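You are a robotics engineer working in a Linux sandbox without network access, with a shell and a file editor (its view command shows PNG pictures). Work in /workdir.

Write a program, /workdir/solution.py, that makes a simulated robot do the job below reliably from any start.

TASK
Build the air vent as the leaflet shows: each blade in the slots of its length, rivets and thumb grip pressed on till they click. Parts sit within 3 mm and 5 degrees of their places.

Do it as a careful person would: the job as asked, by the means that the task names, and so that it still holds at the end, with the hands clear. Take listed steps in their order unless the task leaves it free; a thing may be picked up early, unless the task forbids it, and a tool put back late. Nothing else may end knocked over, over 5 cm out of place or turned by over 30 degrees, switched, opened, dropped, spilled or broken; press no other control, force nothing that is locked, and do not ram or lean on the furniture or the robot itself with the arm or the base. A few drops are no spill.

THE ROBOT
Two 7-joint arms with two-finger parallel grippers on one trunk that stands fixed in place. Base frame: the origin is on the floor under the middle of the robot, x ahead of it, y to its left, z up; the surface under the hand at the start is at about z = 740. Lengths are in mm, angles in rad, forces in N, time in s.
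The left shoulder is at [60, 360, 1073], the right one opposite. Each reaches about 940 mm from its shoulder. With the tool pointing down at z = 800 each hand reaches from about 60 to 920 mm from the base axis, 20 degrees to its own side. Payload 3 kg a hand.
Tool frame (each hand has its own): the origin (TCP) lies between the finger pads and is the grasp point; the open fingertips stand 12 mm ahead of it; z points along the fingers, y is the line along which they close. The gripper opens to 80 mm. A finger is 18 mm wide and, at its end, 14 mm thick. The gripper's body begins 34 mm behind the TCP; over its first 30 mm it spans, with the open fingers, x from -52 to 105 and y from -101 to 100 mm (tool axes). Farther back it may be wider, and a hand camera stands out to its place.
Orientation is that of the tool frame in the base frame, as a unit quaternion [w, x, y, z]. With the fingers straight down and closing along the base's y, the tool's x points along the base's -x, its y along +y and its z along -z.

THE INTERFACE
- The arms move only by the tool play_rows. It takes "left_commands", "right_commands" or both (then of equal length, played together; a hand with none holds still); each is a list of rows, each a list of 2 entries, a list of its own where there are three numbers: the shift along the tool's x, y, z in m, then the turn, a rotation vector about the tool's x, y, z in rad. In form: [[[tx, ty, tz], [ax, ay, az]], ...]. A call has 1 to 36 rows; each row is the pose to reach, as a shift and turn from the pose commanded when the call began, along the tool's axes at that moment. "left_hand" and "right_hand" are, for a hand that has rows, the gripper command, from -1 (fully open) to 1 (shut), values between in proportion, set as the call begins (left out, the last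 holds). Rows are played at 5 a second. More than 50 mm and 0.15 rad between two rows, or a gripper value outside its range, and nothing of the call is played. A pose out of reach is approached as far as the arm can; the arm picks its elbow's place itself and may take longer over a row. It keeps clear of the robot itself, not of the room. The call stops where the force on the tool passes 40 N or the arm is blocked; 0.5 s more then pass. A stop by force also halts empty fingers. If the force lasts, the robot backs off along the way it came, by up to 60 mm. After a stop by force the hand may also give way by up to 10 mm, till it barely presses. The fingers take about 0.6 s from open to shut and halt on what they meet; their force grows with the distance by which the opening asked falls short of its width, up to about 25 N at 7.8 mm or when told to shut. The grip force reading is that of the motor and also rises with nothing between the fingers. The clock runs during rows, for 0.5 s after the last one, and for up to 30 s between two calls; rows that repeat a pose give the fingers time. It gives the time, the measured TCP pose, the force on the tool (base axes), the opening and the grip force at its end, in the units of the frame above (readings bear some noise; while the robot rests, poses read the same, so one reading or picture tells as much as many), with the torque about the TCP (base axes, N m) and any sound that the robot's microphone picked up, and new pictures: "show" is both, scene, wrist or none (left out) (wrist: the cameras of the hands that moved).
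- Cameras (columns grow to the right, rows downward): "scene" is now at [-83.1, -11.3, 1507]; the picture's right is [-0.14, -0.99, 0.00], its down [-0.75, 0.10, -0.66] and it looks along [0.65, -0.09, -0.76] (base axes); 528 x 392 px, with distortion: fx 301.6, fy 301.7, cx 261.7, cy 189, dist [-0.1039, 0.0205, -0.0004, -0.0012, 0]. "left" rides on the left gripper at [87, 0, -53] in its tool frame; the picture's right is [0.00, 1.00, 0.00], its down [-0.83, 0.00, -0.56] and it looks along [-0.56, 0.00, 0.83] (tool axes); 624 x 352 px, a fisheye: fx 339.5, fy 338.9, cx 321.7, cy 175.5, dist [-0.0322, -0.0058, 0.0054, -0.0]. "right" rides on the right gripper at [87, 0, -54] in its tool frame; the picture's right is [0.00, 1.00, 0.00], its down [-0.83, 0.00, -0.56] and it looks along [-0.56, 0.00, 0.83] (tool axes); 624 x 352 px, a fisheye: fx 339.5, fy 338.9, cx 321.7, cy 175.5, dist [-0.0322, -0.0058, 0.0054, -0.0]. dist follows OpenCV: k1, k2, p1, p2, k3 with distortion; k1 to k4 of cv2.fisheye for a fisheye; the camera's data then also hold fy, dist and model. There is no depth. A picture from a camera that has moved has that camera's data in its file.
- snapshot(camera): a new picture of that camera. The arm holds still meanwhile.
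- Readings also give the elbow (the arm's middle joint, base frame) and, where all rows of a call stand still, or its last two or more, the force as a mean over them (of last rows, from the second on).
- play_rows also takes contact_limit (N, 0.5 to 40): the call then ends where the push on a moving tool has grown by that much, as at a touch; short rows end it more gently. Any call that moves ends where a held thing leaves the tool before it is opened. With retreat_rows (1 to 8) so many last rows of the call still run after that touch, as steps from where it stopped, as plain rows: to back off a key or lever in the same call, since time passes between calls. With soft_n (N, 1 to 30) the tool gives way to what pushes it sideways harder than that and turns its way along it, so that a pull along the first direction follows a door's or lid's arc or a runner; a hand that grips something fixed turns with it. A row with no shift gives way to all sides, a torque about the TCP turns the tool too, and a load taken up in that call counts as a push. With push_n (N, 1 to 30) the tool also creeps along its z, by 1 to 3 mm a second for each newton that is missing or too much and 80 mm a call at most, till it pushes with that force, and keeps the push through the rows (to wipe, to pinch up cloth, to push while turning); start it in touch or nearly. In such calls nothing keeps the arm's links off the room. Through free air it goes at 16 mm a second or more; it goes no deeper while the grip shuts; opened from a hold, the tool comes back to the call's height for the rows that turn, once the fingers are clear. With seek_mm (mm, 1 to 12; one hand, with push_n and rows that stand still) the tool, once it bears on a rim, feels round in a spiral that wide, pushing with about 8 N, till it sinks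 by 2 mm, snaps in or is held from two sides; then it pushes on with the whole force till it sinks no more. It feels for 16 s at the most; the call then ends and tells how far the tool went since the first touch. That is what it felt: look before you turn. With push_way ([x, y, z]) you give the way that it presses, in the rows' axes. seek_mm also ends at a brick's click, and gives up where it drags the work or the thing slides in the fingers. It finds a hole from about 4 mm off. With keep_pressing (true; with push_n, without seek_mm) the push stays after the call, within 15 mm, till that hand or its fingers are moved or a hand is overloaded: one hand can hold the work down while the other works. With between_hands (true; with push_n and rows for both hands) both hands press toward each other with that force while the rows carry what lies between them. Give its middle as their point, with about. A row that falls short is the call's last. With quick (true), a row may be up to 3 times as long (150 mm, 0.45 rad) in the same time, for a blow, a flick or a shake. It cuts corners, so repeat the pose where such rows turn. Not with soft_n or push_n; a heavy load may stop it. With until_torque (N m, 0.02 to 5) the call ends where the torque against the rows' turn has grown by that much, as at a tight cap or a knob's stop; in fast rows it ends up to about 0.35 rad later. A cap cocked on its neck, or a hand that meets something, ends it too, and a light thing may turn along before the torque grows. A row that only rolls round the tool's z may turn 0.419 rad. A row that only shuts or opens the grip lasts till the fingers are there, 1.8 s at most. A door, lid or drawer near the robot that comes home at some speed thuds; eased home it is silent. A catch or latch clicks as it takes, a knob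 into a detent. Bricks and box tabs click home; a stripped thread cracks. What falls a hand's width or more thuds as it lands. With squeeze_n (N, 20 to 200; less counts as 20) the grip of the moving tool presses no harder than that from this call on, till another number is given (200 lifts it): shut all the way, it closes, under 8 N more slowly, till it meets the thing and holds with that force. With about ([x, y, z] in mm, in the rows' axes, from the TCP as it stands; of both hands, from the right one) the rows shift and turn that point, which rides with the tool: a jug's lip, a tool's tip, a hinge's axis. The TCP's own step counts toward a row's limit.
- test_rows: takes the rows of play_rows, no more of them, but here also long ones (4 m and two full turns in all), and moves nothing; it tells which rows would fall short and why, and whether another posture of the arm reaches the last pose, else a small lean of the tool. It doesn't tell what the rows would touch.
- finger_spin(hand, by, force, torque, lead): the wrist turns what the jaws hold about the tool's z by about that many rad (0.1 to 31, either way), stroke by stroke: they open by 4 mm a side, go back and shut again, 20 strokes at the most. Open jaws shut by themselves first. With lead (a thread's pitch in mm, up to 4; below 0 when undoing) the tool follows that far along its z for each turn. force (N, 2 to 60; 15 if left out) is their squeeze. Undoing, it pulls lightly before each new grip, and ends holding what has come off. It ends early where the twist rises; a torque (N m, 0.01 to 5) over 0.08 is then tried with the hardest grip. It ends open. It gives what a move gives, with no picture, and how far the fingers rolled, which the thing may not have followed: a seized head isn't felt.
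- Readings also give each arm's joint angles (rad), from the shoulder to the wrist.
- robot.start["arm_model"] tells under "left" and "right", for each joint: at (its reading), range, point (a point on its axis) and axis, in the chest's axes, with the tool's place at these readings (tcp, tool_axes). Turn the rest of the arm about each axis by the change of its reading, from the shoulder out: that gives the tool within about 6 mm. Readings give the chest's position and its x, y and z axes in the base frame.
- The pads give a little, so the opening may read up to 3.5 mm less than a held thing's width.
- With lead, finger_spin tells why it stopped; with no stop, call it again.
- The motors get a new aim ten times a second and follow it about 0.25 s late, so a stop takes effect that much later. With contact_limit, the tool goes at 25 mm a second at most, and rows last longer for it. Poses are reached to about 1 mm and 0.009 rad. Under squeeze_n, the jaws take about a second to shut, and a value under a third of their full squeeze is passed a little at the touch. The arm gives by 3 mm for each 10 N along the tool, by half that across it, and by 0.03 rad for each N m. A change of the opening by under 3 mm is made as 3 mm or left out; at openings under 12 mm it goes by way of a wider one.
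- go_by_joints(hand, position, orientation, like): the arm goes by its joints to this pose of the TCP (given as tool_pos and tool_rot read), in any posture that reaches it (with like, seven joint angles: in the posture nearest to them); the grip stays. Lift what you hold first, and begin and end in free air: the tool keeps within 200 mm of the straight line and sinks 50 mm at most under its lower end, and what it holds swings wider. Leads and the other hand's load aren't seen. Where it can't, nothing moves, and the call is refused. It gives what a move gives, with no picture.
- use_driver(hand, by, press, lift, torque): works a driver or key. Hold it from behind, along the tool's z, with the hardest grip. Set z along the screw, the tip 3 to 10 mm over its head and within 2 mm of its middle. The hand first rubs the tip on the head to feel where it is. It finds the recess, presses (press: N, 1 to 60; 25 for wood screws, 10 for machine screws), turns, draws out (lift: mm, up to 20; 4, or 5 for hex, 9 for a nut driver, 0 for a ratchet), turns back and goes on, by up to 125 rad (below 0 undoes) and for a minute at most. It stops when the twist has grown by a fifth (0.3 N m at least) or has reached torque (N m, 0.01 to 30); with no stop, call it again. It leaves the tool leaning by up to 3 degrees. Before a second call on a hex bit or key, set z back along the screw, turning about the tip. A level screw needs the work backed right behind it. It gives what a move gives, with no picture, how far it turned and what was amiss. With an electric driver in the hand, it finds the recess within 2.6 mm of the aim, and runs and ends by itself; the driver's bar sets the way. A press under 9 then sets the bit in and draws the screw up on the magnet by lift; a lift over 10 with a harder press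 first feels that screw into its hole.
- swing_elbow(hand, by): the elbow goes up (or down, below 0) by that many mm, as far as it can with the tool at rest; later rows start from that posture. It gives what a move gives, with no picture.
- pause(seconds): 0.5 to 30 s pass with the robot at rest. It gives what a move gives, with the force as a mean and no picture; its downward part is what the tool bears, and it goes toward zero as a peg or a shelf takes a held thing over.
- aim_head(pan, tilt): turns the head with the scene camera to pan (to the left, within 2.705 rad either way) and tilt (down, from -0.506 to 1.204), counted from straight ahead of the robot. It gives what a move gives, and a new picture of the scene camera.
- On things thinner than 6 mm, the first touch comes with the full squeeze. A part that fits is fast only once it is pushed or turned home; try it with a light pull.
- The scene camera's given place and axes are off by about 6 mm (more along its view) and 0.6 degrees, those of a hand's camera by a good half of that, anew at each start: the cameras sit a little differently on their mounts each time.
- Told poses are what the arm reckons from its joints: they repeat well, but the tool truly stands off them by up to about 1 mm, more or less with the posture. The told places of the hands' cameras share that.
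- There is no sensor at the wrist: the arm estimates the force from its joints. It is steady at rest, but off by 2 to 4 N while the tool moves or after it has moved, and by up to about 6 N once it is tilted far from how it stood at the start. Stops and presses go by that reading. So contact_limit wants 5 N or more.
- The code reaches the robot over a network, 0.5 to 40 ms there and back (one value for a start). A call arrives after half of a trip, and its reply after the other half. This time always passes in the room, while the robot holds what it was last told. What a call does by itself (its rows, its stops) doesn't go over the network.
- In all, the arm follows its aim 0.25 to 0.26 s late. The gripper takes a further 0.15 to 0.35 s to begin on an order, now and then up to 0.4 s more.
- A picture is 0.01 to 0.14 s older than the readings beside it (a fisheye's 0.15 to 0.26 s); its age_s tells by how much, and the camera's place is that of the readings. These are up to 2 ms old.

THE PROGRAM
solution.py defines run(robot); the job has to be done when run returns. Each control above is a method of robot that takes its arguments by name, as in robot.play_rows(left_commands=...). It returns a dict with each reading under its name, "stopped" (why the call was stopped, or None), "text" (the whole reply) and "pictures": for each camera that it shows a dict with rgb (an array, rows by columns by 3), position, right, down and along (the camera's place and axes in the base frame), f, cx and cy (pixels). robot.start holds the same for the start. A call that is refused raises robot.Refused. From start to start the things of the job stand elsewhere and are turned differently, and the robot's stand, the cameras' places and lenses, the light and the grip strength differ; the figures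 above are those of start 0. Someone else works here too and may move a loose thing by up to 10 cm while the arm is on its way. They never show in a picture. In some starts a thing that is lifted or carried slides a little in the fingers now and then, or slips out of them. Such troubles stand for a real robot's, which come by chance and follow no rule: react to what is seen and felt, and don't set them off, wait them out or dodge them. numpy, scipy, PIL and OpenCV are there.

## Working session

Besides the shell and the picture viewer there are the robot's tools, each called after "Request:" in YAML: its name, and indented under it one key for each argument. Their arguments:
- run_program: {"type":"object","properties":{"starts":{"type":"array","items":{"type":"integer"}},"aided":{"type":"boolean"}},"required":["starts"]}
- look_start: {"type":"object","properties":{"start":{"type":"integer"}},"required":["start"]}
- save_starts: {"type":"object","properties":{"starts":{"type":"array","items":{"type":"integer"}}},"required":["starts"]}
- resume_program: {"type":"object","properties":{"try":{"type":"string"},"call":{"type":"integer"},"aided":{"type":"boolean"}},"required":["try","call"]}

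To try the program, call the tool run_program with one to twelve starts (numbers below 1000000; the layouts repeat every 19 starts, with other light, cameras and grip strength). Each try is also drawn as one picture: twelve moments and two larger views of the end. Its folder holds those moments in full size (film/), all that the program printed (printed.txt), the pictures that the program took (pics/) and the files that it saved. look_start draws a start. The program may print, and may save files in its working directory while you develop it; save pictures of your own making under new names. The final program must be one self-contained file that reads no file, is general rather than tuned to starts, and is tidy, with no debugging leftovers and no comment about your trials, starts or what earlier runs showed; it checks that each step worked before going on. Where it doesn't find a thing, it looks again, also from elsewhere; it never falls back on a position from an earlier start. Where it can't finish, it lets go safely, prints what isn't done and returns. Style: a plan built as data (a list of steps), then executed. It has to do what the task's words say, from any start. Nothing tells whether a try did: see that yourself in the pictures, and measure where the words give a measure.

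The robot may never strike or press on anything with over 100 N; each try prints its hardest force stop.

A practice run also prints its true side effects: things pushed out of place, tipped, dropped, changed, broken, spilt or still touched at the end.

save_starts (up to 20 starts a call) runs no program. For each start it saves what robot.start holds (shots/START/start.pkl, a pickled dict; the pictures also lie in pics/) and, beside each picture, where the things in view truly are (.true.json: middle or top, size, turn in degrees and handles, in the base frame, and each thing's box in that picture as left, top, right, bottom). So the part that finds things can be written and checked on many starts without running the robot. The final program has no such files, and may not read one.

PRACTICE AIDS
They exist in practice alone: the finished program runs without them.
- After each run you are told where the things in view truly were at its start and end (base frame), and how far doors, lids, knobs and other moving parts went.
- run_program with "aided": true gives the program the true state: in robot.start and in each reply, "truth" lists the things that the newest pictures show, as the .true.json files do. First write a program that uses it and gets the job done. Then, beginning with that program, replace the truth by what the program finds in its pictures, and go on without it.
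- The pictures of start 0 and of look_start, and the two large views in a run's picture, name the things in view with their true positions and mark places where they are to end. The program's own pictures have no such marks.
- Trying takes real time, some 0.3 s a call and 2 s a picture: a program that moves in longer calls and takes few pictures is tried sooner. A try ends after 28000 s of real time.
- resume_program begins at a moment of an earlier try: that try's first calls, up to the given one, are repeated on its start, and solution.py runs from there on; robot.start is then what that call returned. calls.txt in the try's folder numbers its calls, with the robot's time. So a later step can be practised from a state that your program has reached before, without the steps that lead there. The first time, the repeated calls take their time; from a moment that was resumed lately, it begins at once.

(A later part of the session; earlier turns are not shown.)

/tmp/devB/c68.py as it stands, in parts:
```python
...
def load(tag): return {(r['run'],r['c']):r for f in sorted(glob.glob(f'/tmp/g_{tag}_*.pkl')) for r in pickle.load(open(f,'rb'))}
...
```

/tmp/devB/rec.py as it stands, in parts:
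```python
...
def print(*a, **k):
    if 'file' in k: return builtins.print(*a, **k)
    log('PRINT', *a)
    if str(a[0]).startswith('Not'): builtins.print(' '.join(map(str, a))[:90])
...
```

Request:
run_program:
  starts: [221,222,223,224,225,226,227,228,229,230,231,232]

```text
start 221: the program ran to its end; ended at 2179 s after 1115 calls; force stops 0; side effects: none; picture: runs/037_start221/film.png
truly, at the start (base frame, mm): vent frame middle [563.0, 69.0, 750.0], turned 4.0 degrees; black vent blade middle [653.0, 309.0, 758.0], turned -106.0 degrees; black vent blade middle [578.0, 331.0, 758.0], turned -106.0 degrees; black vent blade middle [703.0, 295.0, 758.0], turned -106.0 degrees; silver vent blade middle [628.0, 317.0, 760.0], turned -106.0 degrees; black vent blade middle [553.0, 338.0, 758.0], turned -106.0 degrees; black vent blade middle [678.0, 302.0, 758.0], turned -106.0 degrees; black vent blade middle [603.0, 324.0, 758.0], turned -106.0 degrees; keeper rail middle [602.0, -98.0, 744.0], turned -77.0 degrees; keeper rail middle [727.0, -11.0, 744.0], turned -177.0 degrees; push rivet middle [519.0, -266.0, 746.0], turned 113.0 degrees; push rivet middle [555.0, -220.0, 746.0], turned 178.0 degrees; push rivet middle [765.0, -143.0, 746.0], turned -94.0 degrees; push rivet middle [781.0, -385.0, 746.0], turned 154.0 degrees; red thumb grip middle [727.0, -169.0, 746.0], turned 135.0 degrees; rivet stand middle [670.0, -270.0, 750.0], turned -90.0 degrees
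truly, at the end (base frame, mm): vent frame middle [565.0, 78.0, 750.0], turned 4.0 degrees; black vent blade middle [570.0, 18.0, 752.0], turned -176.0 degrees; black vent blade middle [568.0, 38.0, 752.0], turned -176.0 degrees; black vent blade middle [567.0, 58.0, 752.0], turned -176.0 degrees; silver vent blade middle [565.0, 78.0, 754.0], turned -176.0 degrees; black vent blade middle [564.0, 98.0, 752.0], turned -176.0 degrees; black vent blade middle [562.0, 118.0, 752.0], turned -176.0 degrees; black vent blade middle [560.0, 138.0, 752.0], turned 4.0 degrees; keeper rail middle [484.0, 71.0, 759.0], turned 16.0 degrees; keeper rail middle [646.0, 84.0, 759.0], turned 173.0 degrees; push rivet middle [654.0, 159.0, 761.0], turned -66.0 degrees; push rivet middle [463.0, 144.0, 761.0], turned -34.0 degrees; push rivet middle [504.0, -1.0, 761.0], turned -126.0 degrees; red thumb grip middle [727.0, -169.0, 746.0], turned 135.0 degrees
Done: look over the table.
Done: tell the blades apart.
Done: give the rack room.
Done: give the frame room.
Done: put in the black 185 mm blade.
Done: put in the black 177 mm blade.
Done: put in the black 169 mm blade.
Done: put in the silver 161 mm blade.
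Done: put in the black 153 mm blade.
Done: put in the black 145 mm blade.
Done: put in the black 137 mm blade.
Trouble: the keeper rail is not where it was.
Done: put in the first keeper rail.
Done: put in the second keeper rail.
Done: put in the rivet at the wide end of the first keeper rail.
Trouble: the rivet is no longer held.
The rivet has left the fingers.
Done: put in the rivet at the narrow end of the first keeper rail.
Done: put in the rivet at the wide end of the second keeper rail.
Trouble: the rivet is nowhere to be seen.
Trouble: the rivet is nowhere to be seen.
Trouble: the rivet is nowhere to be seen.
Trouble: the rivet is nowhere to be seen.
Trouble: the rivet is nowhere to be seen.
Trouble: the rivet is nowhere to be seen.
Trouble: the rivet is nowhere to be seen.
Trouble: the rivet is nowhere to be seen.
Not done: put in the rivet at the narrow end of the second keeper rail; put in the thumb grip

start 222: the program ran to its end; ended at 1527 s after 802 calls; force stops 0; side effects: none; picture: runs/037_start222/film.png
truly, at the start (base frame, mm): vent frame middle [551.0, -84.0, 750.0], turned 176.0 degrees; black vent blade middle [467.0, 173.0, 758.0], turned -123.0 degrees; black vent blade middle [402.0, 215.0, 758.0], turned -123.0 degrees; black vent blade middle [511.0, 144.0, 758.0], turned -123.0 degrees; silver vent blade middle [445.0, 187.0, 760.0], turned -123.0 degrees; black vent blade middle [380.0, 229.0, 758.0], turned -123.0 degrees; black vent blade middle [489.0, 158.0, 758.0], turned -123.0 degrees; black vent blade middle [424.0, 201.0, 758.0], turned -123.0 degrees; keeper rail middle [660.0, -247.0, 744.0], turned -108.0 degrees; keeper rail middle [406.0, -323.0, 744.0], turned 124.0 degrees; push rivet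 middle [467.0, -239.0, 746.0], turned -74.0 degrees; push rivet middle [630.0, -489.0, 746.0], turned -86.0 degrees; push rivet middle [723.0, -330.0, 746.0], turned 19.0 degrees; push rivet middle [713.0, -123.0, 746.0], turned 134.0 degrees; red thumb grip middle [565.0, -475.0, 746.0], turned 55.0 degrees; rivet stand middle [620.0, -370.0, 750.0], turned -90.0 degrees
truly, at the end (base frame, mm): vent frame middle [552.0, -94.0, 750.0], turned 176.0 degrees; black vent blade middle [556.0, -34.0, 752.0], turned -4.0 degrees; black vent blade middle [555.0, -54.0, 752.0], turned -4.0 degrees; black vent blade middle [553.0, -73.0, 752.0], turned 176.0 degrees; silver vent blade middle [552.0, -94.0, 754.0], turned 176.0 degrees; black vent blade middle [550.0, -114.0, 752.0], turned -4.0 degrees; black vent blade middle [549.0, -134.0, 752.0], turned 176.0 degrees; black vent blade middle [547.0, -154.0, 752.0], turned 176.0 degrees; keeper rail middle [633.0, -99.0, 759.0], turned 8.0 degrees; keeper rail middle [471.0, -89.0, 759.0], turned 165.0 degrees; push rivet middle [643.0, -174.0, 761.0], turned 72.0 degrees; push rivet middle [491.0, -15.0, 761.0], turned -99.0 degrees; push rivet middle [451.0, -161.0, 761.0], turned 42.0 degrees; push rivet middle [623.0, -24.0, 761.0], turned -37.0 degrees; red thumb grip middle [552.0, -94.0, 763.0], turned -4.0 degrees
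Done: look over the table.
Done: tell the blades apart.
Done: give the rack room.
Done: give the frame room.
Done: put in the black 185 mm blade.
Done: put in the black 177 mm blade.
Done: put in the black 169 mm blade.
Done: put in the silver 161 mm blade.
Done: put in the black 153 mm blade.
Done: put in the black 145 mm blade.
Done: put in the black 137 mm blade.
Trouble: the first keeper rail is not in its seat.
Done: put in the first keeper rail.
Done: put in the second keeper rail.
Done: put in the rivet at the wide end of the first keeper rail.
Done: put in the rivet at the narrow end of the first keeper rail.
Done: put in the rivet at the wide end of the second keeper rail.
Done: put in the rivet at the narrow end of the second keeper rail.
Done: put in the thumb grip.

start 223: the program ran to its end; ended at 1456 s after 747 calls; force stops 0; side effects: none; picture: runs/037_start223/film.png
truly, at the start (base frame, mm): vent frame middle [638.0, -21.0, 750.0], turned 6.0 degrees; black vent blade middle [722.0, 251.0, 758.0], turned -55.0 degrees; black vent blade middle [658.0, 207.0, 758.0], turned -55.0 degrees; black vent blade middle [765.0, 280.0, 758.0], turned -55.0 degrees; silver vent blade middle [701.0, 236.0, 760.0], turned -55.0 degrees; black vent blade middle [637.0, 192.0, 758.0], turned -55.0 degrees; black vent blade middle [744.0, 266.0, 758.0], turned -55.0 degrees; black vent blade middle [680.0, 221.0, 758.0], turned -55.0 degrees; keeper rail middle [616.0, -163.0, 744.0], turned -94.0 degrees; keeper rail middle [841.0, -389.0, 744.0], turned 77.0 degrees; push rivet middle [621.0, -254.0, 746.0], turned 94.0 degrees; push rivet middle [528.0, -274.0, 746.0], turned -120.0 degrees; push rivet middle [627.0, -382.0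, 746.0], turned 46.0 degrees; push rivet middle [694.0, -267.0, 746.0], turned 32.0 degrees; red thumb grip middle [739.0, -172.0, 746.0], turned -83.0 degrees; rivet stand middle [720.0, -320.0, 750.0], turned -90.0 degrees
truly, at the end (base frame, mm): vent frame middle [641.0, -13.0, 750.0], turned 6.0 degrees; black vent blade middle [646.0, -73.0, 752.0], turned -174.0 degrees; black vent blade middle [644.0, -53.0, 752.0], turned -174.0 degrees; black vent blade middle [642.0, -33.0, 752.0], turned -174.0 degrees; silver vent blade middle [641.0, -13.0, 754.0], turned -174.0 degrees; black vent blade middle [638.0, 7.0, 752.0], turned 6.0 degrees; black vent blade middle [637.0, 27.0, 752.0], turned 6.0 degrees; black vent blade middle [635.0, 47.0, 752.0], turned 6.0 degrees; keeper rail middle [560.0, -22.0, 759.0], turned 17.0 degrees; keeper rail middle [721.0, -6.0, 759.0], turned 174.0 degrees; push rivet middle [538.0, 51.0, 761.0], turned -79.0 degrees; push rivet middle [729.0, 70.0, 761.0], turned -75.0 degrees; push rivet middle [714.0, -80.0, 761.0], turned -92.0 degrees; push rivet middle [582.0, -93.0, 761.0], turned -76.0 degrees; red thumb grip middle [641.0, -13.0, 763.0], turned -174.0 degrees
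Done: look over the table.
Done: tell the blades apart.
Done: give the rack room.
Done: give the frame room.
Done: put in the black 185 mm blade.
Done: put in the black 177 mm blade.
Done: put in the black 169 mm blade.
Done: put in the silver 161 mm blade.
Done: put in the black 153 mm blade.
Done: put in the black 145 mm blade.
Done: put in the black 137 mm blade.
Done: put in the first keeper rail.
Done: put in the second keeper rail.
Done: put in the rivet at the wide end of the first keeper rail.
Done: put in the rivet at the narrow end of the first keeper rail.
Done: put in the rivet at the wide end of the second keeper rail.
Done: put in the rivet at the narrow end of the second keeper rail.
Done: put in the thumb grip.

start 224: the program ran to its end; ended at 1420 s after 759 calls; force stops 0; side effects: none; picture: runs/037_start224/film.png
truly, at the start (base frame, mm): vent frame middle [497.0, 52.0, 750.0], turned 162.0 degrees; black vent blade middle [582.0, 285.0, 758.0], turned -89.0 degrees; black vent blade middle [504.0, 284.0, 758.0], turned -89.0 degrees; black vent blade middle [634.0, 286.0, 758.0], turned -89.0 degrees; silver vent blade middle [556.0, 285.0, 760.0], turned -89.0 degrees; black vent blade middle [478.0, 283.0, 758.0], turned -89.0 degrees; black vent blade middle [608.0, 286.0, 758.0], turned -89.0 degrees; black vent blade middle [530.0, 284.0, 758.0], turned -89.0 degrees; keeper rail middle [374.0, -107.0, 744.0], turned 88.0 degrees; keeper rail middle [700.0, 22.0, 744.0], turned 33.0 degrees; push rivet middle [659.0, -202.0, 746.0], turned -1.0 degrees; push rivet middle [653.0, -336.0, 746.0], turned -143.0 degrees; push rivet middle [588.0, -204.0, 746.0], turned 145.0 degrees; push rivet middle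 [583.0, -130.0, 746.0], turned 125.0 degrees; red thumb grip middle [516.0, -130.0, 746.0], turned 7.0 degrees; rivet stand middle [670.0, -270.0, 750.0], turned -90.0 degrees
truly, at the end (base frame, mm): vent frame middle [500.0, 45.0, 750.0], turned 162.0 degrees; black vent blade middle [519.0, 102.0, 752.0], turned -18.0 degrees; black vent blade middle [512.0, 83.0, 752.0], turned -18.0 degrees; black vent blade middle [506.0, 64.0, 752.0], turned -18.0 degrees; silver vent blade middle [500.0, 45.0, 754.0], turned -18.0 degrees; black vent blade middle [494.0, 26.0, 752.0], turned -18.0 degrees; black vent blade middle [488.0, 7.0, 752.0], turned -18.0 degrees; black vent blade middle [482.0, -12.0, 752.0], turned -18.0 degrees; keeper rail middle [577.0, 20.0, 759.0], turned 174.0 degrees; keeper rail middle [423.0, 70.0, 759.0], turned -29.0 degrees; push rivet middle [386.0, 4.0, 761.0], turned -100.0 degrees; push rivet middle [459.0, 136.0, 761.0], turned -92.0 degrees; push rivet middle [585.0, 96.0, 761.0], turned -87.0 degrees; push rivet middle [569.0, -54.0, 761.0], turned 62.0 degrees; red thumb grip middle [500.0, 45.0, 763.0], turned 162.0 degrees
Done: look over the table.
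Done: tell the blades apart.
Done: give the rack room.
Done: give the frame room.
Done: put in the black 185 mm blade.
Done: put in the black 177 mm blade.
Done: put in the black 169 mm blade.
Done: put in the silver 161 mm blade.
Done: put in the black 153 mm blade.
Done: put in the black 145 mm blade.
Done: put in the black 137 mm blade.
Done: put in the first keeper rail.
Done: put in the second keeper rail.
Done: put in the rivet at the wide end of the first keeper rail.
Done: put in the rivet at the narrow end of the first keeper rail.
Done: put in the rivet at the wide end of the second keeper rail.
Done: put in the rivet at the narrow end of the second keeper rail.
Trouble: the thumb grip is not in its seat.
Done: put in the thumb grip.

start 225: the program ran to its end; ended at 1542 s after 776 calls; force stops 0; side effects: none; picture: runs/037_start225/film.png
truly, at the start (base frame, mm): vent frame middle [595.0, -29.0, 750.0], turned 77.0 degrees; black vent blade middle [533.0, 255.0, 758.0], turned -61.0 degrees; black vent blade middle [465.0, 217.0, 758.0], turned -61.0 degrees; black vent blade middle [578.0, 280.0, 758.0], turned -61.0 degrees; silver vent blade middle [510.0, 242.0, 760.0], turned -61.0 degrees; black vent blade middle [442.0, 204.0, 758.0], turned -61.0 degrees; black vent blade middle [556.0, 267.0, 758.0], turned -61.0 degrees; black vent blade middle [487.0, 229.0, 758.0], turned -61.0 degrees; keeper rail middle [551.0, -191.0, 744.0], turned -85.0 degrees; keeper rail middle [522.0, -458.0, 744.0], turned 177.0 degrees; push rivet middle [443.0, 35.0, 746.0], turned -76.0 degrees; push rivet middle [471.0, -285.0, 746.0], turned -174.0 degrees; push rivet middle [864.0, -198.0, 746.0], turned -91.0 degrees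; push rivet middle [772.0, -367.0, 746.0], turned -146.0 degrees; red thumb grip middle [350.0, -193.0, 746.0], turned 175.0 degrees; blade rack middle [510.0, 242.0, 748.0], turned -61.0 degrees
truly, at the end (base frame, mm): vent frame middle [590.0, -27.0, 750.0], turned 78.0 degrees; black vent blade middle [648.0, -39.0, 752.0], turned -102.0 degrees; black vent blade middle [629.0, -35.0, 752.0], turned -102.0 degrees; black vent blade middle [609.0, -31.0, 752.0], turned -102.0 degrees; silver vent blade middle [590.0, -27.0, 754.0], turned -102.0 degrees; black vent blade middle [570.0, -23.0, 752.0], turned -102.0 degrees; black vent blade middle [551.0, -19.0, 752.0], turned -102.0 degrees; black vent blade middle [531.0, -14.0, 752.0], turned -102.0 degrees; keeper rail middle [573.0, -107.0, 759.0], turned -91.0 degrees; keeper rail middle [607.0, 52.0, 759.0], turned -113.0 degrees; push rivet middle [497.0, -106.0, 761.0], turned -89.0 degrees; push rivet middle [648.0, -108.0, 761.0], turned -41.0 degrees; push rivet middle [537.0, 82.0, 761.0], turned -72.0 degrees; push rivet middle [676.0, 22.0, 761.0], turned -21.0 degrees; red thumb grip middle [590.0, -27.0, 763.0], turned -102.0 degrees
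Done: look over the table.
Done: tell the blades apart.
Done: give the rack room.
Done: give the frame room.
Done: put in the black 185 mm blade.
Done: put in the black 177 mm blade.
Done: put in the black 169 mm blade.
Done: put in the silver 161 mm blade.
Done: put in the black 153 mm blade.
Done: put in the black 145 mm blade.
Done: put in the black 137 mm blade.
Done: put in the first keeper rail.
Done: put in the second keeper rail.
Trouble: the rivet is no longer held.
The rivet has left the fingers.
Done: put in the rivet at the wide end of the first keeper rail.
Done: put in the rivet at the narrow end of the first keeper rail.
Done: put in the rivet at the wide end of the second keeper rail.
Done: put in the rivet at the narrow end of the second keeper rail.
Done: put in the thumb grip.

start 226: the program ran to its end; ended at 1353 s after 704 calls; force stops 0; side effects: none; picture: runs/037_start226/film.png
truly, at the start (base frame, mm): vent frame middle [556.0, -95.0, 750.0], turned 90.0 degrees; black vent blade middle [500.0, 171.0, 758.0], turned -83.0 degrees; black vent blade middle [423.0, 162.0, 758.0], turned -83.0 degrees; black vent blade middle [552.0, 176.0, 758.0], turned -83.0 degrees; silver vent blade middle [474.0, 168.0, 760.0], turned -83.0 degrees; black vent blade middle [397.0, 159.0, 758.0], turned -83.0 degrees; black vent blade middle [526.0, 173.0, 758.0], turned -83.0 degrees; black vent blade middle [448.0, 165.0, 758.0], turned -83.0 degrees; keeper rail middle [422.0, -40.0, 744.0], turned 2.0 degrees; keeper rail middle [580.0, -250.0, 744.0], turned -90.0 degrees; push rivet middle [446.0, -263.0, 746.0], turned -160.0 degrees; push rivet middle [701.0, -256.0, 746.0], turned 179.0 degrees; push rivet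 middle [700.0, -44.0, 746.0], turned 164.0 degrees; push rivet middle [761.0, -328.0, 746.0], turned 132.0 degrees; red thumb grip middle [450.0, -323.0, 746.0], turned 4.0 degrees; blade rack middle [474.0, 168.0, 748.0], turned -83.0 degrees
truly, at the end (base frame, mm): vent frame middle [549.0, -94.0, 750.0], turned 90.0 degrees; black vent blade middle [609.0, -94.0, 752.0], turned -90.0 degrees; black vent blade middle [589.0, -94.0, 752.0], turned -90.0 degrees; black vent blade middle [569.0, -94.0, 752.0], turned -90.0 degrees; silver vent blade middle [550.0, -93.0, 754.0], turned -90.0 degrees; black vent blade middle [529.0, -93.0, 752.0], turned -90.0 degrees; black vent blade middle [509.0, -93.0, 752.0], turned -90.0 degrees; black vent blade middle [489.0, -93.0, 752.0], turned -90.0 degrees; keeper rail middle [549.0, -174.0, 759.0], turned -79.0 degrees; keeper rail middle [549.0, -13.0, 759.0], turned 79.0 degrees; push rivet middle [623.0, -160.0, 761.0], turned 78.0 degrees; push rivet middle [475.0, 2.0, 761.0], turned -108.0 degrees; push rivet middle [476.0, -190.0, 761.0], turned 79.0 degrees; push rivet middle [623.0, -27.0, 761.0], turned -82.0 degrees; red thumb grip middle [550.0, -93.0, 763.0], turned -90.0 degrees
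Done: look over the table.
Done: tell the blades apart.
Done: give the rack room.
Done: give the frame room.
Done: put in the black 185 mm blade.
Done: put in the black 177 mm blade.
Done: put in the black 169 mm blade.
Done: put in the silver 161 mm blade.
Done: put in the black 153 mm blade.
Done: put in the black 145 mm blade.
Done: put in the black 137 mm blade.
Trouble: the keeper rail is not where it was.
Done: put in the first keeper rail.
Done: put in the second keeper rail.
Done: put in the rivet at the wide end of the first keeper rail.
Done: put in the rivet at the narrow end of the first keeper rail.
Done: put in the rivet at the wide end of the second keeper rail.
Done: put in the rivet at the narrow end of the second keeper rail.
Done: put in the thumb grip.

start 227: the program ran to its end; ended at 1505 s after 777 calls; force stops 0; side effects: none; picture: runs/037_start227/film.png
truly, at the start (base frame, mm): vent frame middle [518.0, 11.0, 750.0], turned 138.0 degrees; black vent blade middle [634.0, 336.0, 758.0], turned -64.0 degrees; black vent blade middle [564.0, 302.0, 758.0], turned -64.0 degrees; black vent blade middle [681.0, 359.0, 758.0], turned -64.0 degrees; silver vent blade middle [611.0, 325.0, 760.0], turned -64.0 degrees; black vent blade middle [541.0, 290.0, 758.0], turned -64.0 degrees; black vent blade middle [658.0, 347.0, 758.0], turned -64.0 degrees; black vent blade middle [588.0, 313.0, 758.0], turned -64.0 degrees; keeper rail middle [794.0, -263.0, 744.0], turned -74.0 degrees; keeper rail middle [313.0, -229.0, 744.0], turned 130.0 degrees; push rivet middle [497.0, -212.0, 746.0], turned 83.0 degrees; push rivet middle [704.0, 40.0, 746.0], turned 52.0 degrees; push rivet middle [695.0, -8.0, 746.0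], turned -105.0 degrees; push rivet middle [568.0, -343.0, 746.0], turned 180.0 degrees; red thumb grip middle [479.0, -301.0, 746.0], turned -46.0 degrees; rivet stand middle [620.0, -220.0, 750.0], turned -90.0 degrees
truly, at the end (base frame, mm): vent frame middle [515.0, 6.0, 750.0], turned 138.0 degrees; black vent blade middle [556.0, 50.0, 752.0], turned -42.0 degrees; black vent blade middle [543.0, 35.0, 752.0], turned -42.0 degrees; black vent blade middle [529.0, 20.0, 752.0], turned -42.0 degrees; silver vent blade middle [516.0, 5.0, 754.0], turned -42.0 degrees; black vent blade middle [502.0, -9.0, 752.0], turned -42.0 degrees; black vent blade middle [488.0, -24.0, 752.0], turned -42.0 degrees; black vent blade middle [475.0, -39.0, 752.0], turned -42.0 degrees; keeper rail middle [455.0, 60.0, 759.0], turned -54.0 degrees; keeper rail middle [575.0, -49.0, 759.0], turned 149.0 degrees; push rivet middle [614.0, 16.0, 761.0], turned 96.0 degrees; push rivet middle [395.0, 15.0, 761.0], turned 174.0 degrees; push rivet middle [536.0, -114.0, 761.0], turned 76.0 degrees; push rivet middle [516.0, 105.0, 761.0], turned 73.0 degrees; red thumb grip middle [516.0, 5.0, 763.0], turned 138.0 degrees
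Done: look over the table.
Done: tell the blades apart.
Done: give the rack room.
Done: give the frame room.
Done: put in the black 185 mm blade.
Done: put in the black 177 mm blade.
Done: put in the black 169 mm blade.
Done: put in the silver 161 mm blade.
Done: put in the black 153 mm blade.
Done: put in the black 145 mm blade.
Done: put in the black 137 mm blade.
Done: put in the first keeper rail.
Done: put in the second keeper rail.
Done: put in the rivet at the wide end of the first keeper rail.
Done: put in the rivet at the narrow end of the first keeper rail.
Trouble: the frame is not where it was.
Trouble: the frame is not where it was.
Done: put in the rivet at the wide end of the second keeper rail.
Done: put in the rivet at the narrow end of the second keeper rail.
Done: put in the thumb grip.

start 228: the program ran to its end; ended at 1409 s after 721 calls; force stops 0; side effects: none; picture: runs/037_start228/film.png
truly, at the start (base frame, mm): vent frame middle [598.0, -62.0, 750.0], turned -80.0 degrees; black vent blade middle [530.0, 190.0, 758.0], turned -112.0 degrees; black vent blade middle [458.0, 219.0, 758.0], turned -112.0 degrees; black vent blade middle [579.0, 170.0, 758.0], turned -112.0 degrees; silver vent blade middle [506.0, 199.0, 760.0], turned -112.0 degrees; black vent blade middle [434.0, 229.0, 758.0], turned -112.0 degrees; black vent blade middle [555.0, 180.0, 758.0], turned -112.0 degrees; black vent blade middle [482.0, 209.0, 758.0], turned -112.0 degrees; keeper rail middle [324.0, -350.0, 744.0], turned 171.0 degrees; keeper rail middle [578.0, -278.0, 744.0], turned 126.0 degrees; push rivet middle [781.0, -373.0, 746.0], turned 31.0 degrees; push rivet middle [506.0, -379.0, 746.0], turned 79.0 degrees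; push rivet middle [722.0, -284.0, 746.0], turned -70.0 degrees; push rivet middle [427.0, -264.0, 746.0], turned -108.0 degrees; red thumb grip middle [407.0, -90.0, 746.0], turned 100.0 degrees; blade rack middle [506.0, 199.0, 748.0], turned -112.0 degrees
truly, at the end (base frame, mm): vent frame middle [609.0, -65.0, 750.0], turned -80.0 degrees; black vent blade middle [550.0, -76.0, 752.0], turned -80.0 degrees; black vent blade middle [569.0, -72.0, 752.0], turned -80.0 degrees; black vent blade middle [589.0, -68.0, 752.0], turned -80.0 degrees; silver vent blade middle [609.0, -65.0, 754.0], turned -80.0 degrees; black vent blade middle [629.0, -62.0, 752.0], turned -80.0 degrees; black vent blade middle [648.0, -58.0, 752.0], turned -80.0 degrees; black vent blade middle [668.0, -54.0, 752.0], turned -80.0 degrees; keeper rail middle [623.0, -145.0, 759.0], turned 89.0 degrees; keeper rail middle [595.0, 15.0, 759.0], turned 112.0 degrees; push rivet middle [548.0, -143.0, 761.0], turned -89.0 degrees; push rivet middle [699.0, -146.0, 761.0], turned -40.0 degrees; push rivet middle [525.0, -13.0, 761.0], turned -47.0 degrees; push rivet middle [665.0, 43.0, 761.0], turned -77.0 degrees; red thumb grip middle [609.0, -65.0, 763.0], turned 100.0 degrees
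Done: look over the table.
Done: tell the blades apart.
Done: give the rack room.
Done: give the frame room.
Done: put in the black 185 mm blade.
Done: put in the black 177 mm blade.
Done: put in the black 169 mm blade.
Done: put in the silver 161 mm blade.
Done: put in the black 153 mm blade.
Done: put in the black 145 mm blade.
Done: put in the black 137 mm blade.
Done: put in the first keeper rail.
Done: put in the second keeper rail.
Done: put in the rivet at the wide end of the first keeper rail.
Done: put in the rivet at the narrow end of the first keeper rail.
Done: put in the rivet at the wide end of the second keeper rail.
Done: put in the rivet at the narrow end of the second keeper rail.
Done: put in the thumb grip.

start 229: the program ran to its end; ended at 1491 s after 772 calls; force stops 0; side effects: none; picture: runs/037_start229/film.png
truly, at the start (base frame, mm): vent frame middle [494.0, 15.0, 750.0], turned -1.0 degrees; black vent blade middle [570.0, 246.0, 758.0], turned -102.0 degrees; black vent blade middle [494.0, 263.0, 758.0], turned -102.0 degrees; black vent blade middle [621.0, 235.0, 758.0], turned -102.0 degrees; silver vent blade middle [545.0, 252.0, 760.0], turned -102.0 degrees; black vent blade middle [469.0, 268.0, 758.0], turned -102.0 degrees; black vent blade middle [596.0, 240.0, 758.0], turned -102.0 degrees; black vent blade middle [519.0, 257.0, 758.0], turned -102.0 degrees; keeper rail middle [572.0, -134.0, 744.0], turned -113.0 degrees; keeper rail middle [537.0, -249.0, 744.0], turned -104.0 degrees; push rivet middle [468.0, -376.0, 746.0], turned -122.0 degrees; push rivet middle [699.0, 17.0, 746.0], turned -139.0 degrees; push rivet middle [689.0, -147.0, 746.0], turned 100.0 degrees; push rivet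 middle [431.0, -164.0, 746.0], turned -22.0 degrees; red thumb grip middle [680.0, -216.0, 746.0], turned -60.0 degrees; rivet stand middle [620.0, -320.0, 750.0], turned -90.0 degrees
truly, at the end (base frame, mm): vent frame middle [498.0, 22.0, 750.0], turned 0.0 degrees; black vent blade middle [498.0, -38.0, 752.0], turned -180.0 degrees; black vent blade middle [498.0, -18.0, 752.0], turned -180.0 degrees; black vent blade middle [498.0, 2.0, 752.0], turned 180.0 degrees; silver vent blade middle [498.0, 22.0, 754.0], turned 180.0 degrees; black vent blade middle [497.0, 42.0, 752.0], turned -180.0 degrees; black vent blade middle [498.0, 62.0, 752.0], turned 0.0 degrees; black vent blade middle [497.0, 82.0, 752.0], turned -180.0 degrees; keeper rail middle [417.0, 22.0, 759.0], turned -168.0 degrees; keeper rail middle [579.0, 22.0, 759.0], turned -11.0 degrees; push rivet middle [564.0, -52.0, 761.0], turned -83.0 degrees; push rivet middle [432.0, -52.0, 761.0], turned -108.0 degrees; push rivet middle [594.0, 96.0, 761.0], turned 59.0 degrees; push rivet middle [402.0, 96.0, 761.0], turned -75.0 degrees; red thumb grip middle [498.0, 22.0, 763.0], turned 0.0 degrees
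Done: look over the table.
Done: tell the blades apart.
Done: give the rack room.
Done: give the frame room.
Done: put in the black 185 mm blade.
Trouble: the black 177 mm blade met something 3 mm above its seat.
Done: put in the black 177 mm blade.
Done: put in the black 169 mm blade.
Done: put in the silver 161 mm blade.
Done: put in the black 153 mm blade.
Done: put in the black 145 mm blade.
Done: put in the black 137 mm blade.
Done: put in the first keeper rail.
Done: put in the second keeper rail.
Done: put in the rivet at the wide end of the first keeper rail.
Done: put in the rivet at the narrow end of the first keeper rail.
Done: put in the rivet at the wide end of the second keeper rail.
Done: put in the rivet at the narrow end of the second keeper rail.
Done: put in the thumb grip.

start 230: the program ran to its end; ended at 1440 s after 737 calls; force stops 0; side effects: none; picture: runs/037_start230/film.png
truly, at the start (base frame, mm): vent frame middle [690.0, -69.0, 750.0], turned -90.0 degrees; black vent blade middle [656.0, 216.0, 758.0], turned -89.0 degrees; black vent blade middle [578.0, 214.0, 758.0], turned -89.0 degrees; black vent blade middle [708.0, 217.0, 758.0], turned -89.0 degrees; silver vent blade middle [630.0, 215.0, 760.0], turned -89.0 degrees; black vent blade middle [552.0, 214.0, 758.0], turned -89.0 degrees; black vent blade middle [682.0, 217.0, 758.0], turned -89.0 degrees; black vent blade middle [604.0, 215.0, 758.0], turned -89.0 degrees; keeper rail middle [562.0, -283.0, 744.0], turned -176.0 degrees; keeper rail middle [629.0, -477.0, 744.0], turned 132.0 degrees; push rivet middle [695.0, -233.0, 746.0], turned 98.0 degrees; push rivet middle [934.0, -408.0, 746.0], turned 74.0 degrees; push rivet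 middle [392.0, -261.0, 746.0], turned 39.0 degrees; push rivet middle [559.0, -73.0, 746.0], turned 66.0 degrees; red thumb grip middle [693.0, -289.0, 746.0], turned 40.0 degrees; blade rack middle [630.0, 215.0, 748.0], turned -89.0 degrees
truly, at the end (base frame, mm): vent frame middle [693.0, -70.0, 750.0], turned -100.0 degrees; black vent blade middle [633.0, -59.0, 752.0], turned -100.0 degrees; black vent blade middle [653.0, -62.0, 752.0], turned -100.0 degrees; black vent blade middle [673.0, -66.0, 752.0], turned -100.0 degrees; silver vent blade middle [693.0, -70.0, 754.0], turned -100.0 degrees; black vent blade middle [712.0, -74.0, 752.0], turned -100.0 degrees; black vent blade middle [732.0, -77.0, 752.0], turned -100.0 degrees; black vent blade middle [752.0, -81.0, 752.0], turned -100.0 degrees; keeper rail middle [707.0, 10.0, 759.0], turned 91.0 degrees; keeper rail middle [678.0, -149.0, 759.0], turned -112.0 degrees; push rivet middle [632.0, 9.0, 761.0], turned -90.0 degrees; push rivet middle [748.0, -178.0, 761.0], turned 45.0 degrees; push rivet middle [783.0, 11.0, 761.0], turned 18.0 degrees; red thumb grip middle [693.0, -70.0, 763.0], turned 80.0 degrees
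Done: look over the table.
Done: tell the blades apart.
Done: give the rack room.
Done: give the frame room.
Done: put in the black 185 mm blade.
Done: put in the black 177 mm blade.
Done: put in the black 169 mm blade.
Done: put in the silver 161 mm blade.
Done: put in the black 153 mm blade.
Done: put in the black 145 mm blade.
Done: put in the black 137 mm blade.
Done: put in the first keeper rail.
Done: put in the second keeper rail.
Done: put in the rivet at the wide end of the first keeper rail.
Done: put in the rivet at the narrow end of the first keeper rail.
Done: put in the rivet at the wide end of the second keeper rail.
Done: put in the rivet at the narrow end of the second keeper rail.
Done: put in the thumb grip.

start 231: the program ran to its end; ended at 1358 s after 691 calls; force stops 0; side effects: none; picture: runs/037_start231/film.png
truly, at the start (base frame, mm): vent frame middle [418.0, 68.0, 750.0], turned -5.0 degrees; black vent blade middle [616.0, 336.0, 758.0], turned -86.0 degrees; black vent blade middle [538.0, 330.0, 758.0], turned -86.0 degrees; black vent blade middle [668.0, 339.0, 758.0], turned -86.0 degrees; silver vent blade middle [590.0, 334.0, 760.0], turned -86.0 degrees; black vent blade middle [512.0, 328.0, 758.0], turned -86.0 degrees; black vent blade middle [642.0, 337.0, 758.0], turned -86.0 degrees; black vent blade middle [564.0, 332.0, 758.0], turned -86.0 degrees; keeper rail middle [340.0, -249.0, 744.0], turned -95.0 degrees; keeper rail middle [526.0, -108.0, 744.0], turned 79.0 degrees; push rivet middle [623.0, 34.0, 746.0], turned -157.0 degrees; push rivet middle [790.0, -227.0, 746.0], turned 80.0 degrees; push rivet middle [671.0, -160.0, 746.0], turned 18.0 degrees; push rivet middle [417.0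, -161.0, 746.0], turned 38.0 degrees; red thumb grip middle [571.0, -177.0, 746.0], turned -45.0 degrees; rivet stand middle [620.0, -270.0, 750.0], turned -90.0 degrees
truly, at the end (base frame, mm): vent frame middle [421.0, 77.0, 750.0], turned -5.0 degrees; black vent blade middle [415.0, 18.0, 752.0], turned 175.0 degrees; black vent blade middle [417.0, 37.0, 752.0], turned 175.0 degrees; black vent blade middle [419.0, 57.0, 752.0], turned 175.0 degrees; silver vent blade middle [421.0, 77.0, 754.0], turned 175.0 degrees; black vent blade middle [422.0, 97.0, 752.0], turned -5.0 degrees; black vent blade middle [424.0, 117.0, 752.0], turned -5.0 degrees; black vent blade middle [425.0, 137.0, 752.0], turned -5.0 degrees; keeper rail middle [501.0, 70.0, 759.0], turned -16.0 degrees; keeper rail middle [340.0, 85.0, 759.0], turned 6.0 degrees; push rivet middle [332.0, 159.0, 761.0], turned 133.0 degrees; push rivet middle [480.0, -3.0, 761.0], turned -83.0 degrees; push rivet middle [522.0, 142.0, 761.0], turned -67.0 degrees; push rivet middle [348.0, 9.0, 761.0], turned 118.0 degrees; red thumb grip middle [421.0, 77.0, 763.0], turned -5.0 degrees
Done: look over the table.
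Done: tell the blades apart.
Done: give the rack room.
Done: give the frame room.
Done: put in the black 185 mm blade.
Done: put in the black 177 mm blade.
Done: put in the black 169 mm blade.
Done: put in the silver 161 mm blade.
Done: put in the black 153 mm blade.
Done: put in the black 145 mm blade.
Done: put in the black 137 mm blade.
Done: put in the first keeper rail.
Done: put in the second keeper rail.
Done: put in the rivet at the wide end of the first keeper rail.
Done: put in the rivet at the narrow end of the first keeper rail.
Done: put in the rivet at the wide end of the second keeper rail.
Done: put in the rivet at the narrow end of the second keeper rail.
Done: put in the thumb grip.

start 232: the program ran to its end; ended at 1353 s after 730 calls; force stops 0; side effects: none; picture: runs/037_start232/film.png
truly, at the start (base frame, mm): vent frame middle [577.0, 116.0, 750.0], turned 142.0 degrees; black vent blade middle [584.0, 376.0, 758.0], turned -102.0 degrees; black vent blade middle [508.0, 392.0, 758.0], turned -102.0 degrees; black vent blade middle [635.0, 365.0, 758.0], turned -102.0 degrees; silver vent blade middle [559.0, 382.0, 760.0], turned -102.0 degrees; black vent blade middle [482.0, 398.0, 758.0], turned -102.0 degrees; black vent blade middle [610.0, 371.0, 758.0], turned -102.0 degrees; black vent blade middle [533.0, 387.0, 758.0], turned -102.0 degrees; keeper rail middle [577.0, -102.0, 744.0], turned -47.0 degrees; keeper rail middle [344.0, -100.0, 744.0], turned -26.0 degrees; push rivet middle [635.0, -293.0, 746.0], turned -127.0 degrees; push rivet middle [676.0, -82.0, 746.0], turned 162.0 degrees; push rivet middle [519.0, -210.0, 746.0], turned -71.0 degrees; push rivet middle [780.0, -238.0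, 746.0], turned -111.0 degrees; red thumb grip middle [458.0, -73.0, 746.0], turned 143.0 degrees; blade rack middle [559.0, 382.0, 748.0], turned -102.0 degrees
truly, at the end (base frame, mm): vent frame middle [574.0, 107.0, 750.0], turned 142.0 degrees; black vent blade middle [610.0, 155.0, 752.0], turned -38.0 degrees; black vent blade middle [598.0, 139.0, 752.0], turned -38.0 degrees; black vent blade middle [586.0, 123.0, 752.0], turned -38.0 degrees; silver vent blade middle [574.0, 107.0, 754.0], turned -38.0 degrees; black vent blade middle [561.0, 92.0, 752.0], turned -38.0 degrees; black vent blade middle [549.0, 76.0, 752.0], turned -38.0 degrees; black vent blade middle [537.0, 60.0, 752.0], turned -38.0 degrees; keeper rail middle [638.0, 58.0, 759.0], turned -26.0 degrees; keeper rail middle [510.0, 157.0, 759.0], turned -49.0 degrees; push rivet middle [567.0, 206.0, 761.0], turned -72.0 degrees; push rivet middle [604.0, -10.0, 761.0], turned -89.0 degrees; push rivet middle [453.0, 108.0, 761.0], turned -79.0 degrees; red thumb grip middle [574.0, 107.0, 763.0], turned 142.0 degrees
Done: look over the table.
Done: tell the blades apart.
Done: give the rack room.
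Done: give the frame room.
Done: put in the black 185 mm blade.
Done: put in the black 177 mm blade.
Done: put in the black 169 mm blade.
Done: put in the silver 161 mm blade.
Done: put in the black 153 mm blade.
Done: put in the black 145 mm blade.
Done: put in the black 137 mm blade.
Done: put in the first keeper rail.
Done: put in the second keeper rail.
Done: put in the rivet at the wide end of the first keeper rail.
Done: put in the rivet at the narrow end of the first keeper rail.
Done: put in the rivet at the wide end of the second keeper rail.
Done: put in the rivet at the narrow end of the second keeper rail.
Done: put in the thumb grip.
```

```bash
cd /workdir && ls runs/037_start221 | head; ls runs/037_start221/pics | wc -l; grep -n -i "left the tool" runs/037_start221/calls.txt | cut -c1-250; head -3 runs/037_start221/calls.txt | cut -c1-250; ls runs/037_start221/pics | sed -n '1,4p;$p'
```

```text
calls.txt
film
film.png
pics
printed.txt
solution.py
602
1 2.0 s go_by_joints
2 3.5 s go_by_joints
3 4.9 s pause
000_left.json
000_left.png
000_right.json
000_right.png
997_left.png
```

View /workdir/runs/037_start221/film.png

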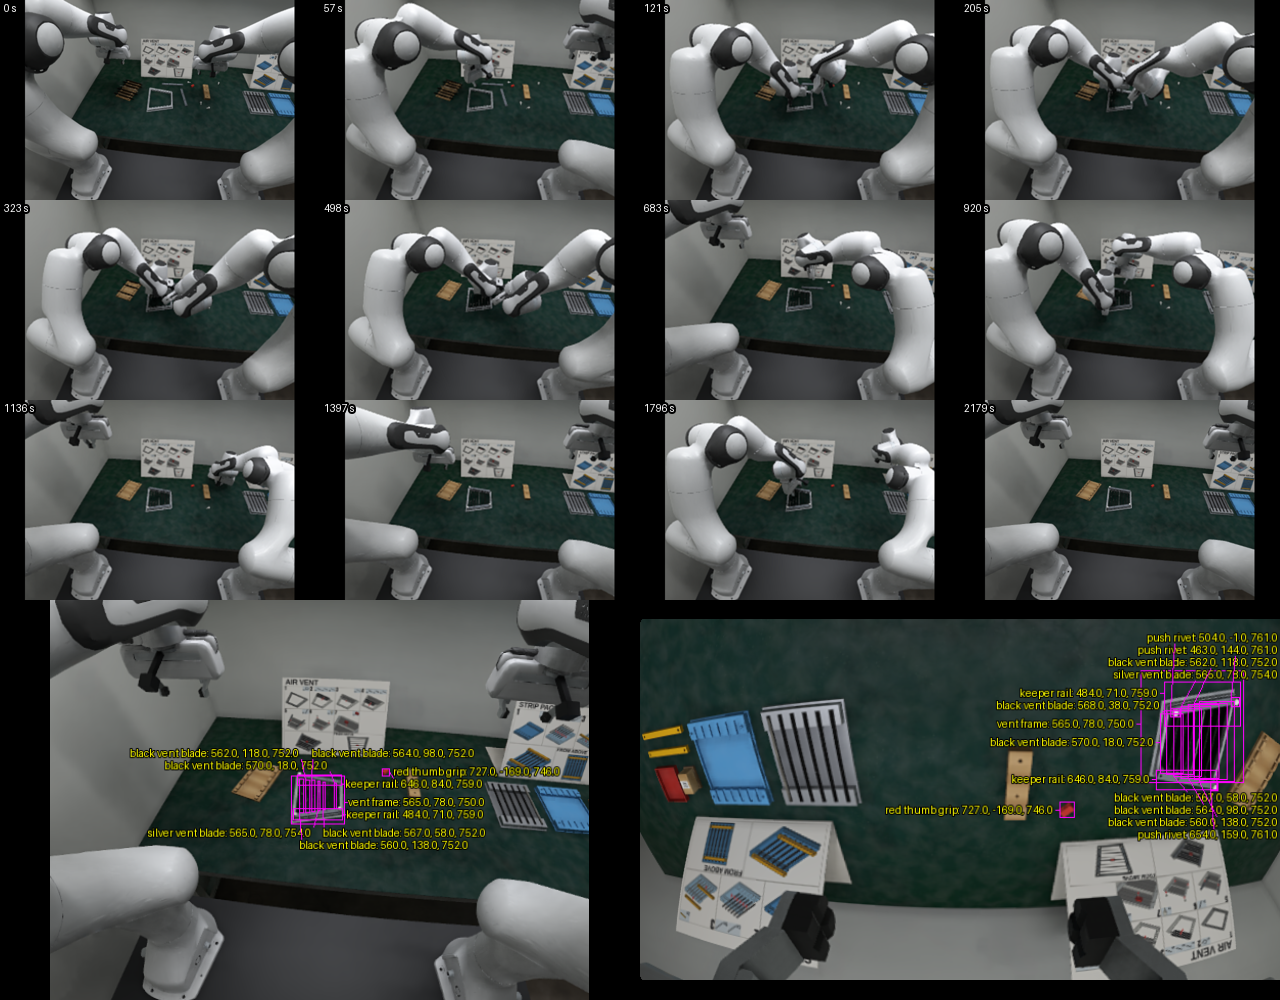

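```bash
cd /workdir && awk '{if($4=="pause"&&p=="pause")print NR": "$0; p=$4}' runs/037_start221/calls.txt | head -4; sed -n 478,530p runs/037_start221/calls.txt | tr '\n' ';'; cat runs/037_start221/pics/000_left.json | head -c 600
```

```text
314: 314 554.9 s pause
531: 531 1005.2 s pause
750: 750 1419.6 s pause
802: 802 1525.4 s pause
478 897.0 s pause;479 897.0 s snapshot;480 903.2 s play_rows;481 906.6 s play_rows;482 907.9 s pause;483 907.9 s snapshot;484 909.3 s pause;485 909.3 s snapshot;486 913.4 s play_rows;487 920.5 s play_rows;488 922.6 s play_rows;489 924.8 s play_rows;490 925.5 s go_by_joints;491 926.7 s play_rows;492 927.4 s play_rows;493 929.8 s play_rows;494 931.3 s play_rows;495 932.6 s pause;496 932.7 s snapshot;497 934.0 s pause;498 934.0 s snapshot;499 939.8 s go_by_joints;500 941.1 s pause;501 941.1 s snapshot;502 943.5 s go_by_joints;503 944.8 s pause;504 944.8 s snapshot;505 953.4 s go_by_joints;506 954.7 s pause;507 954.8 s snapshot;508 957.4 s play_rows;509 960.2 s play_rows;510 964.1 s play_rows;511 965.2 s play_rows;512 967.6 s play_rows;513 971.3 s go_by_joints;514 974.1 s go_by_joints;515 976.1 s go_by_joints;516 977.5 s pause;517 977.5 s snapshot;518 981.8 s go_by_joints;519 982.8 s go_by_joints;520 984.2 s pause;521 984.2 s snapshot;522 988.3 s play_rows;523 991.0 s play_rows;524 995.0 s play_rows;525 995.9 s play_rows;526 996.8 s play_rows;527 999.9 s play_rows;528 1001.0 s pause;529 1003.2 s go_by_joints;530 1004.2 s pause;{"position": [512.0, 353.3, 1072.5], "right": [0.0012, 1.0, 0.0001], "down": [0.827, -0.0011, 0.5622], "along": [0.5622, -0.0005, -0.827], "f": 339.5, "cx": 321.7, "cy": 175.5, "fy": 338.9, "dist": [-0.0322, -0.0058, 0.0054, -0.0], "model": "fisheye", "age_s": 0.177}
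```

```bash
cd /workdir && python3 - <<'E'
import glob,cv2,numpy as np,json
fs=[f for f in sorted(glob.glob('runs/037_start221/pics/5[2-6]*.png'))][:9]
print(fs,[json.load(open(f[:-3]+'json'))['position'] for f in fs])
ims=[(255*(cv2.imread(f)/255.)**0.7).astype(np.uint8) for f in fs]
for f,i in zip(fs,ims): cv2.putText(i,f.split('/')[-1],(5,20),0,0.6,(0,255,255),1)
cv2.imwrite('pics/a.png',np.vstack([np.hstack(ims[k:k+3]) for k in (0,3,6)]))
E
```

```text
['runs/037_start221/pics/527_left.png', 'runs/037_start221/pics/529_right.png', 'runs/037_start221/pics/533_left.png', 'runs/037_start221/pics/535_right.png', 'runs/037_start221/pics/547_left.png', 'runs/037_start221/pics/549_right.png', 'runs/037_start221/pics/552_right.png', 'runs/037_start221/pics/555_right.png', 'runs/037_start221/pics/558_right.png'] [[461.3, 228.9, 876.7], [687.5, 51.3, 909.0], [460.6, 227.7, 852.4], [687.5, 51.3, 908.9], [461.5, 226.7, 878.6], [687.5, 51.3, 908.9], [530.8, -252.5, 910.4], [529.9, -186.5, 909.9], [459.8, -216.9, 853.3]]
```

```bash
cd /workdir && python3 - <<'E'
import glob,cv2,numpy as np,json
fs=[f for f in sorted(glob.glob('runs/037_start221/pics/[56]??_*.png')) if int(f.split('/')[-1][:3])>560][:12]
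print([(f.split('/')[-1],json.load(open(f[:-3]+'json'))['position']) for f in fs])
ims=[(255*(cv2.imread(f)/255.)**0.7).astype(np.uint8) for f in fs]
for f,i in zip(fs,ims): cv2.putText(i,f.split('/')[-1],(5,20),0,0.6,(0,255,255),1)
cv2.imwrite('pics/a.png',np.vstack([np.hstack(ims[k:k+3]) for k in (0,3,6,9)]))
E
```

```text
[('569_left.png', [571.8, -26.3, 923.9]), ('573_left.png', [460.9, 2.0, 826.7]), ('588_right.png', [596.6, -96.0, 930.8]), ('591_right.png', [479.7, -214.3, 930.6]), ('595_right.png', [361.3, -97.8, 930.5]), ('598_right.png', [478.2, -35.3, 958.1]), ('601_right.png', [478.3, -50.2, 910.3]), ('604_right.png', [432.4, -98.0, 909.9]), ('607_right.png', [381.3, -97.2, 1074.1]), ('610_right.png', [479.6, -193.4, 1074.1]), ('614_left.png', [381.6, 287.9, 1128.7]), ('618_left.png', [391.5, 287.5, 1141.7])]
```

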